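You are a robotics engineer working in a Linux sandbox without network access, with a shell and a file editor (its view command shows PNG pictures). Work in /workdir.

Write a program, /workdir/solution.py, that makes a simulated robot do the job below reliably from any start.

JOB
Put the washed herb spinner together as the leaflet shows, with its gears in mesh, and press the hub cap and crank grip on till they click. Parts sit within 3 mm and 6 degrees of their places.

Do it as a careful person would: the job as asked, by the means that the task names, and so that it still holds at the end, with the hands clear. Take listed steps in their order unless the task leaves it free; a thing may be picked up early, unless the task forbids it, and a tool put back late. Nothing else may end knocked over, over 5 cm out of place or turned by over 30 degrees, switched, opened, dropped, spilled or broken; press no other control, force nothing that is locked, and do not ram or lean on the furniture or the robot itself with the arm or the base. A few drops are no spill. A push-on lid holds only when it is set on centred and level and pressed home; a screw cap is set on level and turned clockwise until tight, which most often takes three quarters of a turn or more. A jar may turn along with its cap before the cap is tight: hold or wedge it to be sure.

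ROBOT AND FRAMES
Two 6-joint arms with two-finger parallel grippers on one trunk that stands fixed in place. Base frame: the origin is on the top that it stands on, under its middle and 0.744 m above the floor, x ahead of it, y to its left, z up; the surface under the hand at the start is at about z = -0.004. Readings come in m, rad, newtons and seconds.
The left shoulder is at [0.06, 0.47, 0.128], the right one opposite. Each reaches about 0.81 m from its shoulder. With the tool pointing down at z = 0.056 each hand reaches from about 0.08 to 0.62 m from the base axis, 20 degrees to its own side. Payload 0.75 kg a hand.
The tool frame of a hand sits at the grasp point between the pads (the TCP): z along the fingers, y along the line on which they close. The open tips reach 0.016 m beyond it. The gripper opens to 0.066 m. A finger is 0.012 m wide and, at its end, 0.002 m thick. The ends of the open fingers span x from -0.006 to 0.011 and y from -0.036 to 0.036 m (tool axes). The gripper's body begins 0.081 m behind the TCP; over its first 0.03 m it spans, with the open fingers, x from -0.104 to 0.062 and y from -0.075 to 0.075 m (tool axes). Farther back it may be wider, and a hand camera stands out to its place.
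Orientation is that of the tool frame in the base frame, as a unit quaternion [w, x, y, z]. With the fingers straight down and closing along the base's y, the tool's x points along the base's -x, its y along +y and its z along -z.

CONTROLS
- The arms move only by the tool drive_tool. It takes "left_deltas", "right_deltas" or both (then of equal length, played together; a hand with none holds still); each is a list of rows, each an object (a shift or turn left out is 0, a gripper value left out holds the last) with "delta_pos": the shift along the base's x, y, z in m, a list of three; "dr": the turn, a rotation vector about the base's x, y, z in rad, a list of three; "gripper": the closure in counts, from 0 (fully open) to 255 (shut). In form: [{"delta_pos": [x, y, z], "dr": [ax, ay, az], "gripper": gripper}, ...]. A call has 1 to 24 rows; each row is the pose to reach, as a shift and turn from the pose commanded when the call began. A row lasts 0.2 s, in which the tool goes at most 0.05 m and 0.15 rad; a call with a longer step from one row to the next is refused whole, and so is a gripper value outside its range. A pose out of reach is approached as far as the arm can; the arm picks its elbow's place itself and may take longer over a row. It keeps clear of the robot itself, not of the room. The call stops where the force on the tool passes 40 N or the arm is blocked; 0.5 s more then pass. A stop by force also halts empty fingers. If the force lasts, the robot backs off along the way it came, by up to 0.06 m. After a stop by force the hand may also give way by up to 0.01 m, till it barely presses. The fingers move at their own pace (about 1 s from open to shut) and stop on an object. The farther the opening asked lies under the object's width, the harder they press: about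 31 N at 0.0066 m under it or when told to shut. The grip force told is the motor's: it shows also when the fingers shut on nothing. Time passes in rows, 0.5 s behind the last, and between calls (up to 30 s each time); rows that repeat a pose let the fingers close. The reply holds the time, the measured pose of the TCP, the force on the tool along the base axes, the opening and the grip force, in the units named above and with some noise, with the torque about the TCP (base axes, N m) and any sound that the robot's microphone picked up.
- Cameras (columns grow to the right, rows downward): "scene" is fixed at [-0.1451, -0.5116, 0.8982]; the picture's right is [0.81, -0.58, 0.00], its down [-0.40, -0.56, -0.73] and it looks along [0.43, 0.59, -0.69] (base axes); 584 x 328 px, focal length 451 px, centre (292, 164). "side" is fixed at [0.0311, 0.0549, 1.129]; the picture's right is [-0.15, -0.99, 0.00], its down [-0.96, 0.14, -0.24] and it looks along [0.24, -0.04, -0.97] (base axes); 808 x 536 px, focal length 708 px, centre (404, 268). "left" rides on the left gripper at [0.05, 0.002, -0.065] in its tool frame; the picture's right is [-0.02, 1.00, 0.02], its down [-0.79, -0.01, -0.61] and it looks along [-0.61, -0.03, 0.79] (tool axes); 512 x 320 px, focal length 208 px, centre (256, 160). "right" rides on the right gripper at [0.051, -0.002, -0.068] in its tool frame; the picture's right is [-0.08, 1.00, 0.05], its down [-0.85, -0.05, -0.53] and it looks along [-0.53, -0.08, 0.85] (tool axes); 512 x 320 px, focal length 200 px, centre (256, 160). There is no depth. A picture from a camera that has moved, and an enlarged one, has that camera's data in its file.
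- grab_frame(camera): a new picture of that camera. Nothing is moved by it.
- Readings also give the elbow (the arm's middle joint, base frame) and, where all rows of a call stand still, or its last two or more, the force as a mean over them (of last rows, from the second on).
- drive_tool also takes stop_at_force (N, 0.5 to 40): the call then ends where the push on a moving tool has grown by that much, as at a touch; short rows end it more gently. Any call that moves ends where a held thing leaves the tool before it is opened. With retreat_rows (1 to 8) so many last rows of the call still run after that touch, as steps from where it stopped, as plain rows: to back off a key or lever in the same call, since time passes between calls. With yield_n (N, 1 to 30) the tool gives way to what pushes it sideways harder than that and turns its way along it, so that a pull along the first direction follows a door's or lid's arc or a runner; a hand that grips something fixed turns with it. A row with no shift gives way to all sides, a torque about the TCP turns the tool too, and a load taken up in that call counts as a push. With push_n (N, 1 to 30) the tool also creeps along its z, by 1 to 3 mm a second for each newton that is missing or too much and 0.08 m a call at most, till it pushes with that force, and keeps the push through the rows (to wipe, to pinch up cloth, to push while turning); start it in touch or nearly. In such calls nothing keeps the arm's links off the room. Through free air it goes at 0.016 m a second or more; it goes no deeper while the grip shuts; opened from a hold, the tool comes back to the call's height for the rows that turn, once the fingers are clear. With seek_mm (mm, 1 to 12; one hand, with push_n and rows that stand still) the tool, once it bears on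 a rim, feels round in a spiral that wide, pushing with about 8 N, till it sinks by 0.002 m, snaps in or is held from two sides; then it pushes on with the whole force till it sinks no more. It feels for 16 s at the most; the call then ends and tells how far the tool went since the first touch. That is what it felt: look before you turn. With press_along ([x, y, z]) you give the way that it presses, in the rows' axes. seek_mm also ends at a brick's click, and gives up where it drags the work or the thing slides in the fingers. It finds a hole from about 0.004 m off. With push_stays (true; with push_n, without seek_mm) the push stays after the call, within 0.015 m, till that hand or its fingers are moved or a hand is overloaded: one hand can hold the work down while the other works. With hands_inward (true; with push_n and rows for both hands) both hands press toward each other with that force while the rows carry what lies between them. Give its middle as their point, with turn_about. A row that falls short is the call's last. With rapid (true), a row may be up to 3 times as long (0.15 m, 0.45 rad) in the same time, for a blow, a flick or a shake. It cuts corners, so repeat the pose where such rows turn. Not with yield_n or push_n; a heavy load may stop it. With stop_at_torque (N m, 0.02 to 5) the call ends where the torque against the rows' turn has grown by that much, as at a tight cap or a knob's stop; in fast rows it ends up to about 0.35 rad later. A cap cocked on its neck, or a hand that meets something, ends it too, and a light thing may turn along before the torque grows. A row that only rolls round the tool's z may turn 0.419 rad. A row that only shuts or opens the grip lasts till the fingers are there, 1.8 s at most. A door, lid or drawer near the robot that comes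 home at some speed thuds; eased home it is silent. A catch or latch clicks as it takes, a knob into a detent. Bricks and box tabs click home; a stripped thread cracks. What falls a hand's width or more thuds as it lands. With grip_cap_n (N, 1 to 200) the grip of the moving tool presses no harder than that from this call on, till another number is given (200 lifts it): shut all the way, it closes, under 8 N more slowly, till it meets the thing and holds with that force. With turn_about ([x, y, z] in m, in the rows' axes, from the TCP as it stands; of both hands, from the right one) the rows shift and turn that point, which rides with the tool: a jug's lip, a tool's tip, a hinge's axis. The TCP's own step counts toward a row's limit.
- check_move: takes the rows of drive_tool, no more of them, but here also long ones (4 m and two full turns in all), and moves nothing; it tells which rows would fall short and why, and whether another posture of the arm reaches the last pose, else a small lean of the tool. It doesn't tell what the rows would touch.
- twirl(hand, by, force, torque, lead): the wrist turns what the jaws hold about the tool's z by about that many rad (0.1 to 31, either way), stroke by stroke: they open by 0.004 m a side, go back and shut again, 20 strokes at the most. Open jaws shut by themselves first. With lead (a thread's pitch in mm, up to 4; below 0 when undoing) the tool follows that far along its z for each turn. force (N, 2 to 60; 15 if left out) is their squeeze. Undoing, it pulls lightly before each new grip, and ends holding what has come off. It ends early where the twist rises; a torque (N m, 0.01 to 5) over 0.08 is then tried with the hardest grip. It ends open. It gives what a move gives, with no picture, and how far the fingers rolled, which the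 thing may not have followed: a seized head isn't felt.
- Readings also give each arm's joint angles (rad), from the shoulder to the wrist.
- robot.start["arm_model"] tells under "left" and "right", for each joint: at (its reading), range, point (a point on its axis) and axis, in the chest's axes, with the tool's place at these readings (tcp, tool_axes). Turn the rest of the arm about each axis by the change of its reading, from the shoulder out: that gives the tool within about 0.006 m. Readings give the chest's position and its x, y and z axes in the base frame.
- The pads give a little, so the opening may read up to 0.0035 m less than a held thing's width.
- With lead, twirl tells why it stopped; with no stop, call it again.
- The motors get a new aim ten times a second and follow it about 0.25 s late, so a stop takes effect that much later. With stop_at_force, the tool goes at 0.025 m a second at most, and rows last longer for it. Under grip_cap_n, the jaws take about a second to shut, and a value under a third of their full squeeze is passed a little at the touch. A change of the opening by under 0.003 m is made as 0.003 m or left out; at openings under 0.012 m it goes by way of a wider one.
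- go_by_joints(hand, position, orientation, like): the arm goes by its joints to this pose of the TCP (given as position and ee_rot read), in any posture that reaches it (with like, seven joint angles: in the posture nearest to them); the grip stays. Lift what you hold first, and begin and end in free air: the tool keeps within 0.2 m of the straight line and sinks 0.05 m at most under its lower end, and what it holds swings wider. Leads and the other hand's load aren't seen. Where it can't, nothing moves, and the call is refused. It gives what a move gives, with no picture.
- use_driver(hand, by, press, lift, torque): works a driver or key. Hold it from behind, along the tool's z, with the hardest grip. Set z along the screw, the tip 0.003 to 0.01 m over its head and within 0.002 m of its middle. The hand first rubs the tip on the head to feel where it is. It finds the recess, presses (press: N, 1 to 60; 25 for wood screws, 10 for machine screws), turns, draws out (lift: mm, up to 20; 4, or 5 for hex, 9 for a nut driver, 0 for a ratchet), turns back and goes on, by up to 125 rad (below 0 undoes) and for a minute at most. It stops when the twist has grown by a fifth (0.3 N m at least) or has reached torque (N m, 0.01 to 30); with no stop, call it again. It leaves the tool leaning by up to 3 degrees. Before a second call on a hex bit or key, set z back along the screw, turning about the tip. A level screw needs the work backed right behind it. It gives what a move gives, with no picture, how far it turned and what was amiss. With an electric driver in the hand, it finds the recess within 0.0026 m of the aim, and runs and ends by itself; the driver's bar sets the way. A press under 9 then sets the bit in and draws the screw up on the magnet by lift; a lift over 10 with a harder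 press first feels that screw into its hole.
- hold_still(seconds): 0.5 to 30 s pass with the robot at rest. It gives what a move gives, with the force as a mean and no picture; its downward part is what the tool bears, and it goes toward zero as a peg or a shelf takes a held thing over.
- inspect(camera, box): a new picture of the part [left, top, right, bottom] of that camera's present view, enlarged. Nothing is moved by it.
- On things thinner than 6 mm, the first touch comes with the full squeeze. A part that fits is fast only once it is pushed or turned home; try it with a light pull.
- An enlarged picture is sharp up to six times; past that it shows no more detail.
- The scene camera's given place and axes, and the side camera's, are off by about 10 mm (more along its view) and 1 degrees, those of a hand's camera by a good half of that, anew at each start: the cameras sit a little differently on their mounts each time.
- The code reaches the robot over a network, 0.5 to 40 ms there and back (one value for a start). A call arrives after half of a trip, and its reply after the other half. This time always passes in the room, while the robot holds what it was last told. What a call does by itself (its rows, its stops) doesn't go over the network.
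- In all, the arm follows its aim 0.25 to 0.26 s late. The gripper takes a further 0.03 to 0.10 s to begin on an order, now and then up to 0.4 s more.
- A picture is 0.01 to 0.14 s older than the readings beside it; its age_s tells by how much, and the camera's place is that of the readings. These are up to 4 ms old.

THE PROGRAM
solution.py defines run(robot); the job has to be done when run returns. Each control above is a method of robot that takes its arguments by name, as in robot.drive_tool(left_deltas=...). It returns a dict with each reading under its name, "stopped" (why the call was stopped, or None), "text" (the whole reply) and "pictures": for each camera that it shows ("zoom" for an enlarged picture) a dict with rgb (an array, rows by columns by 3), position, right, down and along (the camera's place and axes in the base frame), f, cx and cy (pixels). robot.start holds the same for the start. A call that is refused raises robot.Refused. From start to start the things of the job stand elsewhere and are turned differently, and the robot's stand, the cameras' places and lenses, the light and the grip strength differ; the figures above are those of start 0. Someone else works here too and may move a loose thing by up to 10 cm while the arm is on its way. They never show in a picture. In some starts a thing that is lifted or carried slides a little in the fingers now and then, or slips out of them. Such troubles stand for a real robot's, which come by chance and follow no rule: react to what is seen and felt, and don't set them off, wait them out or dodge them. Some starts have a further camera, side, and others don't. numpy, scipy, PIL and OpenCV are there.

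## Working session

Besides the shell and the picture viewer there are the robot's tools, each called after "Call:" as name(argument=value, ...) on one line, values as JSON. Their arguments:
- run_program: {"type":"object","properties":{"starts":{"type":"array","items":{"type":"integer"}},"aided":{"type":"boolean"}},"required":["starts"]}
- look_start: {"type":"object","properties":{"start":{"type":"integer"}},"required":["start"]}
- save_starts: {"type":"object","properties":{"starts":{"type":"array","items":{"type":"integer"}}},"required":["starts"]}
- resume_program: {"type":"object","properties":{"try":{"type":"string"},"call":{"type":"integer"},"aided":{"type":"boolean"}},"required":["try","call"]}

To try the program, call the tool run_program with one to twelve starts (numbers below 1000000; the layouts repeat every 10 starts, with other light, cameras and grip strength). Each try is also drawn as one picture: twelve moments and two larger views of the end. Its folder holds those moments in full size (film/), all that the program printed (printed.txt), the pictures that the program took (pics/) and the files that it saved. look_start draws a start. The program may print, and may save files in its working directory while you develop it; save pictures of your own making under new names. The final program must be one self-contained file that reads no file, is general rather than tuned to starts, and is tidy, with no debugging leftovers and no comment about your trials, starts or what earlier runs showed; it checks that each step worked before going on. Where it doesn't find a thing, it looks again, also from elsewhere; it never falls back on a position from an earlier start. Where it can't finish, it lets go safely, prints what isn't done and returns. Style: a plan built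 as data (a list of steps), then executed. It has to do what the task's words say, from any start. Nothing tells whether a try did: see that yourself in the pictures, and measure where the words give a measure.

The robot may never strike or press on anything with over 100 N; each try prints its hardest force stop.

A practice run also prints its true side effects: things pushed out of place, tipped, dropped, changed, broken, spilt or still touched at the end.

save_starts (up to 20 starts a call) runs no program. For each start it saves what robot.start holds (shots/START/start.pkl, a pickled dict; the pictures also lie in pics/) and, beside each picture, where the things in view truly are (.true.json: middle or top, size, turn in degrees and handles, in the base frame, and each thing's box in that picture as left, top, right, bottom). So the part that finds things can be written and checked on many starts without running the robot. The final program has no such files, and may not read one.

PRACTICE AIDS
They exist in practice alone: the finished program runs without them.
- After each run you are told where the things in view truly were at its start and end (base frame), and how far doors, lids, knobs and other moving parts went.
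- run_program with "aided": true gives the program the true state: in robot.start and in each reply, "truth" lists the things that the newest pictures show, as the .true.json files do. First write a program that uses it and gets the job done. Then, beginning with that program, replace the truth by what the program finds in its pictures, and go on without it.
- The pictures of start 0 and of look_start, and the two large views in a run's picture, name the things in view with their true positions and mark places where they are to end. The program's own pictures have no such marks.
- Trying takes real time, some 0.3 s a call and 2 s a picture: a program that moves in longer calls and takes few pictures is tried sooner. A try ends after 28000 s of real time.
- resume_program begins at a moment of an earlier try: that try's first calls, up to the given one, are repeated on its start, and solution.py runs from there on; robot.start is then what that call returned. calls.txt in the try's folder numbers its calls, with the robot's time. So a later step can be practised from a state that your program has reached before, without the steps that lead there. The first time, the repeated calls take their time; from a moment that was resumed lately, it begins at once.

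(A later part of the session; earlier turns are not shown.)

View /workdir/tmp/a.png

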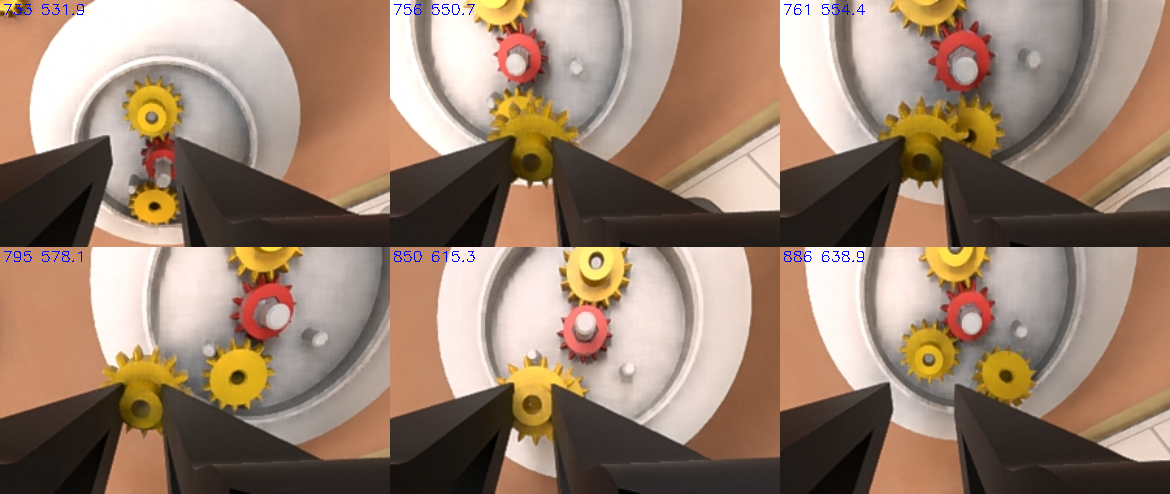

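```bash
cd /workdir && md5sum solution.py && wc -l src/* && cat src/70_job*
```

```text
0453bc3448ecfb4e7e4e1c2f020ea221  solution.py
  104 src/10_head.py
   73 src/20_shape.py
  148 src/25_parts.py
  227 src/30_view.py
  329 src/40_arm.py
  267 src/50_scene.py
  128 src/60_plan.py
  580 src/70_job.py
 1856 total
# ---------------------------------------------------------------- the plan

def onto_hexagon(part, shaft, _):
    """The turn that brings the pinion's bore in line with the shaft."""
    return wrap(shaft.yaw - part.yaw, 60 * DEG)


def in_mesh(teeth):
    """The rule for the turn that brings a gear's teeth in step with the pinion's, across a pin at a given bearing."""
    def turn(part, pinion, pin):
        return wrap(pin - (pinion.yaw - pin) * PINION_TEETH / teeth - part.yaw, 2 * np.pi / teeth)
    return turn


@dataclass(frozen=True)
class Place:
    """Sets a part on its seat. Lengths are in mm."""
    part: str
    kind: Kind
    base: str  # the seated part by which its place is found
    seat: tuple  # where its foot ends, in the frame of the base
    gates: tuple  # (height over the seat, tolerance) of each place at which it has to thread in
    mate: str = None  # the part to which its turn is matched,
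    phase: object = None  # and the rule for that
    drop: float = 0.0  # how far over its seat it may be let go


@dataclass(frozen=True)
class Press:
    """Presses a part on, from where it rests loosely, until it clicks."""
    part: str


@dataclass(frozen=True)
class Turn:
    """Tries the gears: turns a part to and fro, and sees that another follows."""
    part: str
    follower: str
    swings: tuple  # in degrees; they dwindle, so that the gears end in the middle of their play


PLAN = [
    Place("basket", BASKET, "bowl", (0, 0, 9.2), ((75, 2.5), (12, 1.5)), drop=5.5),
    Place("drive plate", PLATE, "bowl", (0, 0, 65.3), ((19, 2.5), (6, 0.8))),
    Place("lid", LID, "drive plate", (0, 0, 8.6), ((40, 1.2), (21, 1.0), (9, 0.7)), drop=5),
    Place("pinion", PINION, "lid", (0, 0, 12), ((34.5, 0.8), (17, 0.5)), "drive plate", onto_hexagon),
    *(Place(f"idler {i + 1}", IDLER, "lid", tuple(polar(PIN_CIRCLE, i * 120 * DEG, 12)), ((17.5, 0.7), (13.5, 0.5)),
            "pinion", in_mesh(IDLER_TEETH)) for i in range(3)),
    Place("crank wheel", WHEEL, "lid", (0, 0, 11.1), ((15, 0.7),), "pinion", in_mesh(RING_TEETH)),
    Place("hub cap", CAP, "crank wheel", (0, 0, 26.4), ((8, 0.6),)),
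    Press("hub cap"),
    Place("crank grip", GRIP, "crank wheel", (CRANK_ARM, 0, 28.2), ((16, 0.6),)),
    Press("crank grip"),
    Turn("hub cap", "crank grip", (110, -48, 32, -26, 22, -18, 15, -12, 10, -8, 6, -3)),
]


# ---------------------------------------------------------------- carrying it out

class Fitting:
    """Leads a held part onto its seat, measuring both after every move."""

    def __init__(self, job, step):
        self.job, self.step, self.arm, self.scene = job, step, job.fitter, job.scene
        self.part, self.base, self.mate = (job.scene.parts.get(name) for name in (step.part, step.base, step.mate))
        self.misses = 0

    def seat(self, height=0.0):
        return apply(self.base.pose, np.array(self.step.seat) * self.scene.unit + UP * height)

    @property
    def offset(self):
        """Where the part's foot is from its seat, in the axes of the base."""
        return (self.part.place - self.seat()) @ self.base.pose[:3, :3]

    @property
    def tilt(self):
        return swing(self.part.pose[:3, 2], self.base.pose[:3, 2])

    @property
    def turn(self):
        if self.mate is None:
            return 0.0
        return self.step.phase(self.part, self.mate, self.base.yaw + bearing(self.step.seat))

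    @property
    def far(self):
        return norm(self.offset[:2]) > 70 * MM

    def reached(self, height):
        return self.offset[2] < height + 1.8 * MM

    def tool(self, height):
        """The pose of the hand in which the part is in line with its seat, this high over it."""
        axes = rot(self.base.pose[:3, 2] * self.turn) @ rot(self.tilt) @ self.part.pose[:3, :3]
        return pose(axes, self.seat(height)) @ inv(self.part.hand)

    def look(self):
        view = self.arm.look(self.scene.scale)
        self.scene.locate_held(view, self.arm)
        fit = self.scene.follow(view, self.base, 3 * MM)
        self.misses = 0 if fit.score > Scene.LEAST_SCORE else self.misses + (fit.count > 0)
        if self.misses > 3:
            raise Setback(f"the {self.base.name} is no longer where it was")
        note(" ERR", self.part.name, self.offset / MM, "tilt", self.tilt[:2] / DEG, "turn", self.turn / DEG, "up", self.arm.held_up / MM)  #dbg

    def lookouts(self, tool, turns):
        """Poses on three sides of this one from which the camera sees the base past the held part, best first.

        With turns, those are preferred that also show how base and mate are turned.
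        """
        def worth(there):
            total = -0.6 * norm(there[:3, 3] - tool[:3, 3]) / MM
            if (there @ self.part.hand)[0, 3] + self.part.kind.radius * MM > self.scene.back + 30 * MM:
                return -np.inf
            for target in filter(None, (self.base, turns and self.mate)):
                view = self.arm.view_from(there, self.scene.scale)
                view.screen(self.part.kind.shape, there @ self.part.hand, 1.2 * self.scene.unit)
                for other in self.scene.stack:
                    if other is not target:
                        view.screen(other.kind.shape, other.pose)
                tags = view.outline(target.kind.shape, target.pose)[2]
                marks = np.sum(~np.isin(tags, ROUND))
                if target is self.base and len(tags) < (100 if turns else 70):
                    return -np.inf
                total += min(len(tags) - marks, 200) * (1 if turns else 0.25)
                total += min(marks, 70) * (3 if target is self.base else 6) * turns
            return total

        sides = [[self.arm.chain.within_reach(shifted(tool, polar(radius * MM, (side + angle) * DEG)))
                  for radius in (25, 50, 85, 120, 160, 200) for angle in (0, 30, 60, 90)] for side in (0, 120, 240)]
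        best = sorted((max(poses, key=worth) for poses in sides), key=worth, reverse=True)
        note("LOOKOUTS", [(round(norm(b[:3, 3] - tool[:3, 3]) / MM), float(worth(b)).__round__(0)) for b in best])  #dbg
        return [there for there in best if np.isfinite(worth(there))]

    def sight(self, lookout):
        """Measures base and mate from a lookout. Tells whether they were seen, with the turns that matter."""
        self.job.travel(self.arm, lookout, self.part)
        view, former = self.arm.look(self.scene.scale), self.base.pose
        self.scene.locate_held(view, self.arm)
        fit = self.scene.follow(view, self.base, 15 * MM)
        seen = fit.sure and (fit.marked or not any(self.step.seat[:2]))
        note(" PEEK", self.offset / MM, seen)  #dbg
        if seen and self.mate is not None:
            fit = self.scene.measure(view, self.mate, 2 * MM, tilt=0.1 * DEG, depth=0.1 * MM, turned=True)
            seen = fit.marked and fit.score > Scene.SURE_SCORE
            self.mate.pose = fit.pose if seen else self.mate.pose
        # The arm's own errors differ far from the seat, so a small shift that is seen from there is no real one.
        if self.far and norm((self.base.place - former[:3, 3])[:2]) < 8 * MM:
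            self.scene.put(self.base, former @ pose(rot_z(self.base.yaw - bearing(former[:3, 0]))))
        return seen

    def approach(self):
        """Brings the part over its seat, by way of a place from which that can be seen, if there is one."""
        height = self.scene.stack_top - self.seat()[2] + 20 * MM
        tool, cost = self.job.planner.delivery(self.arm, self.part, self.seat(height))
        if np.isinf(cost):
            raise Setback(f"the seat of the {self.part.name} is out of reach")
        lookouts = self.lookouts(tool, turns=True)
        if not lookouts:
            self.sight(tool)
        elif not any(self.sight(lookout) for lookout in lookouts):
            raise Setback(f"the seat of the {self.part.name} can't be made out")
        if self.far and self.mate is not None and self.part.kind.large:
            for lookout in self.lookouts(self.tool(height), turns=False)[:1]:
                self.arm.move(lookout, speed=0.08)
                self.look()
        self.arm.move(self.tool(height), self.tool((self.step.gates[0][0] + 13) * MM), speed=0.08)
        self.look()

    def align(self, height, tolerance):
        """Centres, levels and turns the part this high over its seat."""
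        for count in range(16):
            miss = self.seat(height) - self.part.place
            patience = 1 + count / 8
            aside, upward = norm(self.offset[:2]), abs(miss[2])
            if aside > 7 * MM and self.offset[2] < (self.step.gates[0][0] - 8) * MM:
                raise Setback(f"the {self.part.name} has missed its way in")
            crooked = abs(self.turn) > (0.7 if self.part.kind.large else 1.5) * DEG * patience
            if aside > 3.5 * MM or upward > 5 * MM or norm(self.tilt) > 1.7 * DEG * patience:
                self.arm.move(self.tool(height + min(1.5 * MM + norm(miss) / 10, 6 * MM)), speed=0.05)
            elif aside > tolerance * patience or upward > 2 * MM or crooked:
                gain = 0.7 if aside < 1.5 * MM else 1.0
                self.arm.trim(self.part.place, miss * (gain, gain, upward > 1.2 * MM), self.turn)
            else:
                return
            self.look()
        raise Setback(f"the {self.part.name} does not come in line with its seat")

    def sink(self, height):
        """Lowers the part to this height, or until it bears on something."""
        for count in range(16):
            left = self.offset[2] - height
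            if left < 0.6 * MM or self.arm.held_up > 4 * MM and count:
                break
            shift = -self.base.pose[:3, 2] * np.clip(left, 2.5 * MM, (7 if count == 0 or height < 5 * MM else 14) * MM)
            if count == 0:
                self.arm.trim(self.part.place, shift)
            else:
                level = np.clip(self.tilt, -DEG, DEG) * (self.arm.held_up < 2 * MM)
                change = nudged(self.part.pose, np.r_[shift, level]) @ inv(self.part.pose)
                self.arm.move(change @ self.arm.goal, speed=0.025, touching=True)
            self.look()
            if height > 0 and self.reached(height):
                break

    def wriggle(self):
        """Circles and twists the part a little, under the light push with which it came to a halt."""
        goal, pivot = self.arm.goal, pose(None, self.part.place)
        twist = (3 if self.part.kind.large else 9) * DEG
        path = [pivot @ pose(rot_z(twist * np.sin(angle / 2)), polar(2.2 * MM, angle)) @ inv(pivot) @ goal
                for angle in np.arange(12) * np.pi / 3]
        note("WRIGGLE")  #dbg
        self.arm.move(*path, goal, speed=0.1, touching=True)
        self.look()

    def lower(self):
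        """Threads the part through each gate in turn, down to its seat or until it jams."""
        stops = [(height + 2.5) * self.scene.unit for height, _ in self.step.gates] + [self.step.drop * MM]
        for (_, tolerance), start, stop in zip(self.step.gates, stops, stops[1:]):
            self.align(start, tolerance * MM)
            self.sink(stop)
            if not self.reached(stop):
                snap(self.part.place, 0.05)  #dbg
                self.wriggle()
                self.sink(stop)
            if not self.reached(stop):
                return

    def run(self):
        for allowance in (0, 2, 2):
            self.approach()
            try:
                self.lower()
            except Stop:
                self.look()
            if self.reached((self.step.drop + allowance) * MM):
                break
            self.arm.relax()
        else:
            raise Setback(f"the {self.part.name} does not go down onto its seat")
        self.job.release(self.arm, self.part.kind.hold.gap * MM)

    def check(self):
        """Looks from above where on the stack the part is, and whether that is its seat."""
        scene, part = self.scene, self.part
        top = scene.columns(scene.others())[:, 2].max()
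        post = (*self.seat()[:2], max(top + 35 * MM, 0.155 if part.pose is not None else 0.2))
        self.arm.travel(pose(facing(self.arm.heading(self.seat())), post), post[2])
        view = self.arm.look(scene.scale)
        lost = part.pose is None
        if lost:
            spots = [spot for spot in view.spots(part.kind, self.seat(4 * MM)[2]) if norm(spot - self.seat()) < 0.1]
            fits = [scene.identify(view, part.kind, spot, 15 * MM, 8 * DEG, 8 * MM) for spot in (self.seat(), *spots)]
            fit = max(fits, key=lambda each: each.score)
            part.pose = fit.pose if fit.score > Scene.SURE_SCORE else None
            self.job.require(part)
        if not scene.follow(view, self.base, 10 * MM).sure:
            raise Setback(f"the {self.base.name} is not where it should be")
        if not lost:
            part.pose = pose(rot(self.tilt) @ part.pose[:3, :3], self.seat())
        scene.locate(view, part, 4 * MM, tilt=3 * DEG)
        note("CHECK", self.part.name, self.offset / MM, "tilt", self.tilt[:2] / DEG); note_truth(self.part.kind)  #dbg
        part.seated = (norm(self.offset[:2]) < 2.8 * MM and -5 * MM < self.offset[2] < 2 * MM
                       and norm(self.tilt) < (1.8 if part.kind.large else 5) * DEG)


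class Job:
    ATTEMPTS, STEPS_BACK = 5, 2

    def __init__(self, robot, plan):
        self.plan, self.done = plan, 0
        self.fitter, self.helper = Arm(robot, "left"), Arm(robot, "right")
        self.scene = Scene({plan[0].base: BOWL, **{step.part: step.kind for step in plan if isinstance(step, Place)}})
        self.planner = Planner(self.scene)

    def park(self, arm):
        arm.travel(pose(facing(0), arm.chain.shoulder + (0.22, 0, 0.14)), 0.19)

    def travel(self, arm, tool, part=None):
        """Takes a hand, with the part that it holds, to a pose by a way that clears everything on the table."""
        arm.travel(tool, self.planner.safe_height(arm, tool, part))

    def find_bowl(self):
        """Finds the bowl, and by it the size of the parts, the height of the table and the fitting arm's errors."""
        bowl = self.scene.parts["bowl"]
        bowl.pose = self.scene.survey(self.fitter, [bowl], self.scene.table, tilt=4 * DEG, depth=8 * MM).get(bowl)
        self.require(bowl)
        self.scene.calibrate(self.fitter, bowl, known=False)

    def find_lost(self):
        lost = [part for part in self.scene.parts.values() if part.pose is None]
        for part, found in self.scene.survey(self.fitter, lost, self.scene.table).items():
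            part.pose = found

    def find_parts(self):
        self.find_lost()
        self.require(*self.scene.parts.values())
        self.scene.stake_out()

    def find_stack(self):
        """Finds the stack again, by the topmost large part that lies on it."""
        scene = self.scene
        pile = [part for part in scene.others()
                if part.seated or part.hand is None and part.place[2] > scene.table + 0.04]
        for top in [part for part in pile if part.kind.large][-1:]:
            for found in scene.survey(self.fitter, [top], top.place[2], tilt=0.3 * DEG, depth=0.3 * MM).values():
                shift = (found[:3, 3] - top.place) * (1, 1, 0)
                for part in pile:
                    part.pose = shifted(part.pose, shift)

    def calibrate_helper(self):
        wheel = self.scene.parts["crank wheel"]
        self.require(wheel)
        self.park(self.fitter)
        self.scene.calibrate(self.helper, wheel, known=True)
        self.park(self.helper)

    def bring_bowl(self):
        """Moves the empty bowl nearer, if it stands too far off for the hand to work upright over it."""
        bowl = self.scene.parts["bowl"]
        self.require(bowl)
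        if len(self.scene.stack) < 2 and norm((bowl.place - self.fitter.chain.shoulder)[:2]) > 0.515:
            bowl.seated = False
            self.pick(bowl, self.planner.grasp(bowl, [self.fitter], lean_cost=3.0, most_lean=30))
            self.set_down(self.fitter)
        bowl.seated = True

    @staticmethod
    def require(*parts):
        for part in parts:
            if part.pose is None:
                raise Setback(f"the {part.name} is nowhere to be seen")

    def home_in(self, arm, part, goal, **options):
        """Looks at a part and trims the hand's place, till it is at the goal that goes with the part's pose."""
        for count in range(4):
            self.scene.locate(arm.look(self.scene.scale), part, 4 * MM, **options)
            miss = goal()[:3, 3] - arm.tool[:3, 3]
            if norm(miss) < 1.3 * MM or count == 3:
                return
            arm.trim(arm.tool[:3, 3], miss)

    def take_hold(self, part, grasp):
        if np.isinf(grasp.cost):
            raise Setback(f"the {part.name} can't be got at")
        arm, scene, planned = grasp.arm, self.scene, part.place.copy()
        note("PICK", part.name, arm.side, grasp.heading / DEG, grasp.lean / DEG, grasp.side, grasp.cost, planned / MM)  #dbg
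        hold = part.hold
        part.failed.append(grasp)
        arm.grip(hold.opening * MM)
        self.travel(arm, shifted(grasp.tool(part, scene.unit), UP * 25 * MM) @ pose(None, -UP * 40 * MM))
        scene.locate(arm.look(scene.scale), part, 20 * MM, turned=True)
        if norm(part.place - planned) > 18 * MM:
            raise Setback(f"the {part.name} has been moved")
        for height, speed in ((25, 0.08), (9, 0.04)):
            arm.move(shifted(grasp.tool(part, scene.unit), UP * height * MM), speed=speed)
            scene.locate(arm.look(scene.scale), part, 5 * MM)
        arm.move(shifted(grasp.tool(part, scene.unit), UP * MM), speed=0.025)
        self.home_in(arm, part, lambda: grasp.tool(part, scene.unit))
        arm.grip(0)
        note("  grip", arm.opening / MM, hold.width * scene.scale)  #dbg
        if not max(Arm.EMPTY, hold.width * scene.unit - 5 * MM) < arm.opening < (hold.width + 4) * MM:
            raise Setback(f"the fingers missed the {part.name}")
        part.failed.clear()

    def pick(self, part, grasp):
        arm, scene = grasp.arm, self.scene
        self.take_hold(part, grasp)
        arm.load, arm.clicks, part.hand = part, 0, inv(arm.tool) @ part.pose
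        scene.locate_held(arm.look(scene.scale), arm, tilt=4 * DEG)
        arm.move(shifted(arm.tool, UP * 35 * MM), speed=0.06)
        scene.locate_held(arm.look(scene.scale), arm, tilt=4 * DEG)

    def release(self, arm, gap):
        arm.relax()
        arm.grip(arm.opening + gap)
        arm.unload()
        arm.move(shifted(arm.tool, UP * 28 * MM), speed=0.04)

    def set_down(self, arm):
        """Stands the held part, if there is one, on a free spot of the table."""
        part = arm.load
        if part is None:
            return
        tool = self.planner.free_spot(arm, part, self.fitter)
        note("SET DOWN", part.name, tool[:3, 3] / MM, heading_of(tool) / DEG)  #dbg
        goal = tool @ part.hand
        self.travel(arm, shifted(tool, UP * 25 * MM), part)
        with suppress(Setback):
            self.scene.locate_held(arm.look(self.scene.scale), arm)
        tool = pose(levelled(part.pose, goal[:3, 2])[:3, :3], goal[:3, 3]) @ inv(part.hand)
        arm.move(shifted(tool, UP * 4 * MM), speed=0.05)
        for _ in range(6):
            arm.trim(part.place, -UP * 3 * MM, touching=True)
            if arm.held_up > 3.5 * MM:
                break
        self.release(arm, 12 * MM)
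        if norm(goal[:2, 2]) > DEG:
            part.pose = None
        else:
            self.scene.locate(arm.look(self.scene.scale), part, 6 * MM)

    def shift(self, part, grasp):
        """Takes a part to a free spot, with whichever arm the grasp is for."""
        if grasp.arm is self.helper:
            self.park(self.fitter)
        self.pick(part, grasp)
        self.set_down(grasp.arm)
        if grasp.arm is self.helper:
            self.park(self.helper)

    def stand_up(self, part):
        """Rights a part that has toppled: it is taken with the hand leaning one way, and let go leaning the other."""
        for _ in range(4):
            self.require(part)
            if not part.toppled:
                return
            self.shift(part, self.planner.grasp(part, [self.fitter, self.helper], lean_cost=8.0))
            self.withdraw(self.fitter)
            self.find_lost()
        raise Setback(f"the {part.name} does not stay upright")

    def fetch(self, part):
        """Gets a part into the fitting hand; by way of a handier spot, where it can't be taken as it lies."""
        self.stand_up(part)
        direct = partial(self.planner.grasp, part, [self.fitter], lean_cost=3.0, most_lean=part.kind.lean)
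        grasp = direct()
        if grasp.cost > 5 + 3 * part.kind.large:
            detour = self.planner.grasp(part, [self.fitter, self.helper], lean_cost=1.0)
            if detour.cost < grasp.cost - 2:
                self.shift(part, detour)
                grasp = direct()
        self.pick(part, grasp)

    def place(self, step):
        self.bring_bowl()
        fitting = Fitting(self, step)
        if fitting.part.pose is None or norm(fitting.offset) < 10 * MM:
            fitting.check()
        if not fitting.part.seated:
            self.fetch(fitting.part)
            fitting.run()
            fitting.check()
        if not fitting.part.seated:
            raise Setback(f"the {step.part} is not seated")

    def undo(self, step):
        """Takes a part off the stack again, if it lies there."""
        self.take_stock()
        part = self.scene.parts[step.part]
        if part.pose is not None and part.place[2] > self.scene.table + 0.04:
            self.shift(part, self.planner.grasp(part, [self.fitter], lean_cost=3.0))

    def press(self, step):
        """Sets the shut fingertips on the top of a part, and pushes harder and harder until it clicks."""
        arm, scene, part = self.fitter, self.scene, self.scene.parts[step.part]
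        axes = facing(arm.heading(part.place))

        def over_top(height):
            return pose(axes, part.place + UP * (part.kind.height * scene.unit + height) - axes @ TIP)

        if not arm.clicks:
            self.travel(arm, over_top(20 * MM))
            scene.locate(arm.look(scene.scale), part, 5 * MM, tilt=0.1 * DEG)
            arm.grip(4 * MM)
            arm.move(over_top(3 * MM), speed=0.03)
            self.home_in(arm, part, lambda: over_top(3 * MM), tilt=0.1 * DEG)
            arm.trim(apply(arm.tool, TIP), -UP * 7 * MM, touching=True)
            pushed = 0
            with suppress(Stop):
                while not arm.clicks and pushed < 48 and arm.held_up > 0.4 * MM * (pushed - 6):
                    arm.bear_down(3)
                    pushed += 3
                arm.bear_down(-pushed)
            self.withdraw(arm)
        if not arm.clicks:
            raise Setback(f"the {part.name} did not click")

    def turn(self, step):
        """Turns a part where it sits, and compares where its follower stands before and after."""
        arm, scene = self.fitter, self.scene
        part, follower = scene.parts[step.part], scene.parts[step.follower]
        grasp = replace(self.planner.grasp(part, [arm], lean_cost=0.0, most_lean=0), tip=ROLLING_TIP)
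        above = shifted(grasp.tool(part, scene.unit), UP * 65 * MM)
        way = -np.copysign(1, arm.chain.posture(above)[2])
        self.travel(arm, above)
        before = scene.locate_round(arm.look(scene.scale), follower, part)
        self.take_hold(part, grasp)
        for angle in step.swings:
            arm.trim(arm.tool[:3, 3], np.zeros(3), way * angle * DEG, touching=True)
            arm.look(scene.scale); note("TURNED", angle); note_all()  #dbg
        self.withdraw(arm)
        self.travel(arm, above)
        followed = way * wrap(before - scene.locate_round(arm.look(scene.scale), follower, part))
        note("FOLLOWED", followed / DEG); note_all()  #dbg
        if followed < 3 * DEG:
            raise Setback(f"the {follower.name} does not follow the {part.name}")

    def withdraw(self, arm):
        """Takes a hand straight up from the work. It keeps a loose load, and lets go of anything else."""
        arm.bend_elbow()
        arm.relax()
        if arm.load is not None and arm.opening < Arm.EMPTY:
            arm.load.pose = None
            arm.unload()
        if arm.load is None:
            arm.grip(arm.opening + 8 * MM)
        if arm.tool[2, 3] < 0.19:
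            arm.move(shifted(arm.tool, UP * (0.2 - arm.tool[2, 3])), speed=0.08)
        if arm.load is None:
            arm.grip(Arm.FULL_OPENING)

    def clear_hands(self):
        self.withdraw(self.helper)
        self.withdraw(self.fitter)
        self.set_down(self.helper)
        self.park(self.helper)

    def take_stock(self):
        """Looks how things lie now, and leaves both hands empty."""
        self.clear_hands()
        if self.fitter.load is not None:
            with suppress(Setback):
                self.find_stack()
            self.set_down(self.fitter)
            self.withdraw(self.fitter)
        if self.scene.back:
            self.find_stack()
            self.find_lost()

    def attempt(self, task, *arguments):
        """Does a task. After a setback it takes stock and begins the task again."""
        for count in range(self.ATTEMPTS):
            try:
                if count:
                    self.take_stock()
                return task(*arguments)
            except MISHAPS as setback:
                note("SETBACK", setback); snap(self.fitter.tool[:3, 3] - UP * 0.04, 0.15)  #dbg
                reason = setback
        raise reason

    def finish(self):
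        """Sets down what the hands still hold, and takes them clear of the work."""
        for arm in (self.helper, self.fitter):
            for action in (self.withdraw, self.set_down, self.withdraw, self.park):
                with suppress(*MISHAPS):
                    action(arm)

    def carry_out(self):
        """Works through the plan. Where a part can't be placed, it goes back to the part before."""
        actions, steps_back = {Place: self.place, Press: self.press, Turn: self.turn}, 0
        while self.done < len(self.plan):
            step, former = self.plan[self.done], self.plan[self.done - 1] if self.done else None
            try:
                self.attempt(actions[type(step)], step)
                self.done += 1
            except Setback:
                if steps_back == self.STEPS_BACK or not (isinstance(step, Place) and isinstance(former, Place)):
                    raise
                note("SETBACK UNDO", step.part)  #dbg
                self.attempt(self.undo, step)
                self.scene.parts[former.part].seated = False
                self.done, steps_back = self.done - 1, steps_back + 1

    def run(self):
        try:
            for task in (self.clear_hands, self.find_bowl, self.find_parts, self.calibrate_helper):
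                self.attempt(task)
            self.carry_out()
            note("ALL DONE")  #dbg
        except MISHAPS as setback:
            left = (f"{type(step).__name__.lower()} {step.part}" for step in self.plan[self.done:])
            print("Not done:", ", ".join(left), "-", setback)
        self.finish()


def run(robot):
    Job(robot, PLAN).run()
```

```bash
cd /workdir && cat dev/fr.py && ls runs 2>/dev/null | tail -5; ls | head -50
```

```text
"fr.py RUN t0 t1 [count] [cols] [k]: whole hand-camera frames of a run without logs"
import glob,os,sys,cv2,numpy as np
d=glob.glob('/workdir/runs/'+sys.argv[1])[0];a=[float(x) for x in sys.argv[2:]]+[12,4,.62][len(sys.argv)-4:]
fs=sorted((f for f in glob.glob(d+'/pics/*.png') if not os.path.basename(f).startswith('000')),key=lambda f:int(os.path.basename(f).split('_')[0]))
C=[l.split() for l in open(d+'/calls.txt') if l[:1].isdigit() and ('grab_frame' in l or 'inspect' in l)]
S=[(c,f) for c,f in zip(C[len(C)-len(fs):],fs) if c[3]=='grab_frame' and a[0]<=float(c[1])<=a[1]];print([c[1] for c,f in S])
S=[S[int(i)] for i in np.unique(np.linspace(0,len(S)-1,int(a[2])).round())];I=[]
for c,f in S:
    i=cv2.resize(cv2.imread(f),None,fx=a[4],fy=a[4],interpolation=cv2.INTER_AREA);cv2.putText(i,c[0]+' '+c[1],(2,12),0,.45,(0,255,255));I.append(i)
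n=int(a[3]);I+=[I[0]*0]*(-len(I)%n);cv2.imwrite('/workdir/tmp/a.png',np.vstack([np.hstack(I[k:k+n]) for k in range(0,len(I),n)]))
061_start151
061_start152
061_start153
061_start154
061_start155
build.py
dev
pics
runs
shots
solution.py
src
start0
tmp
```

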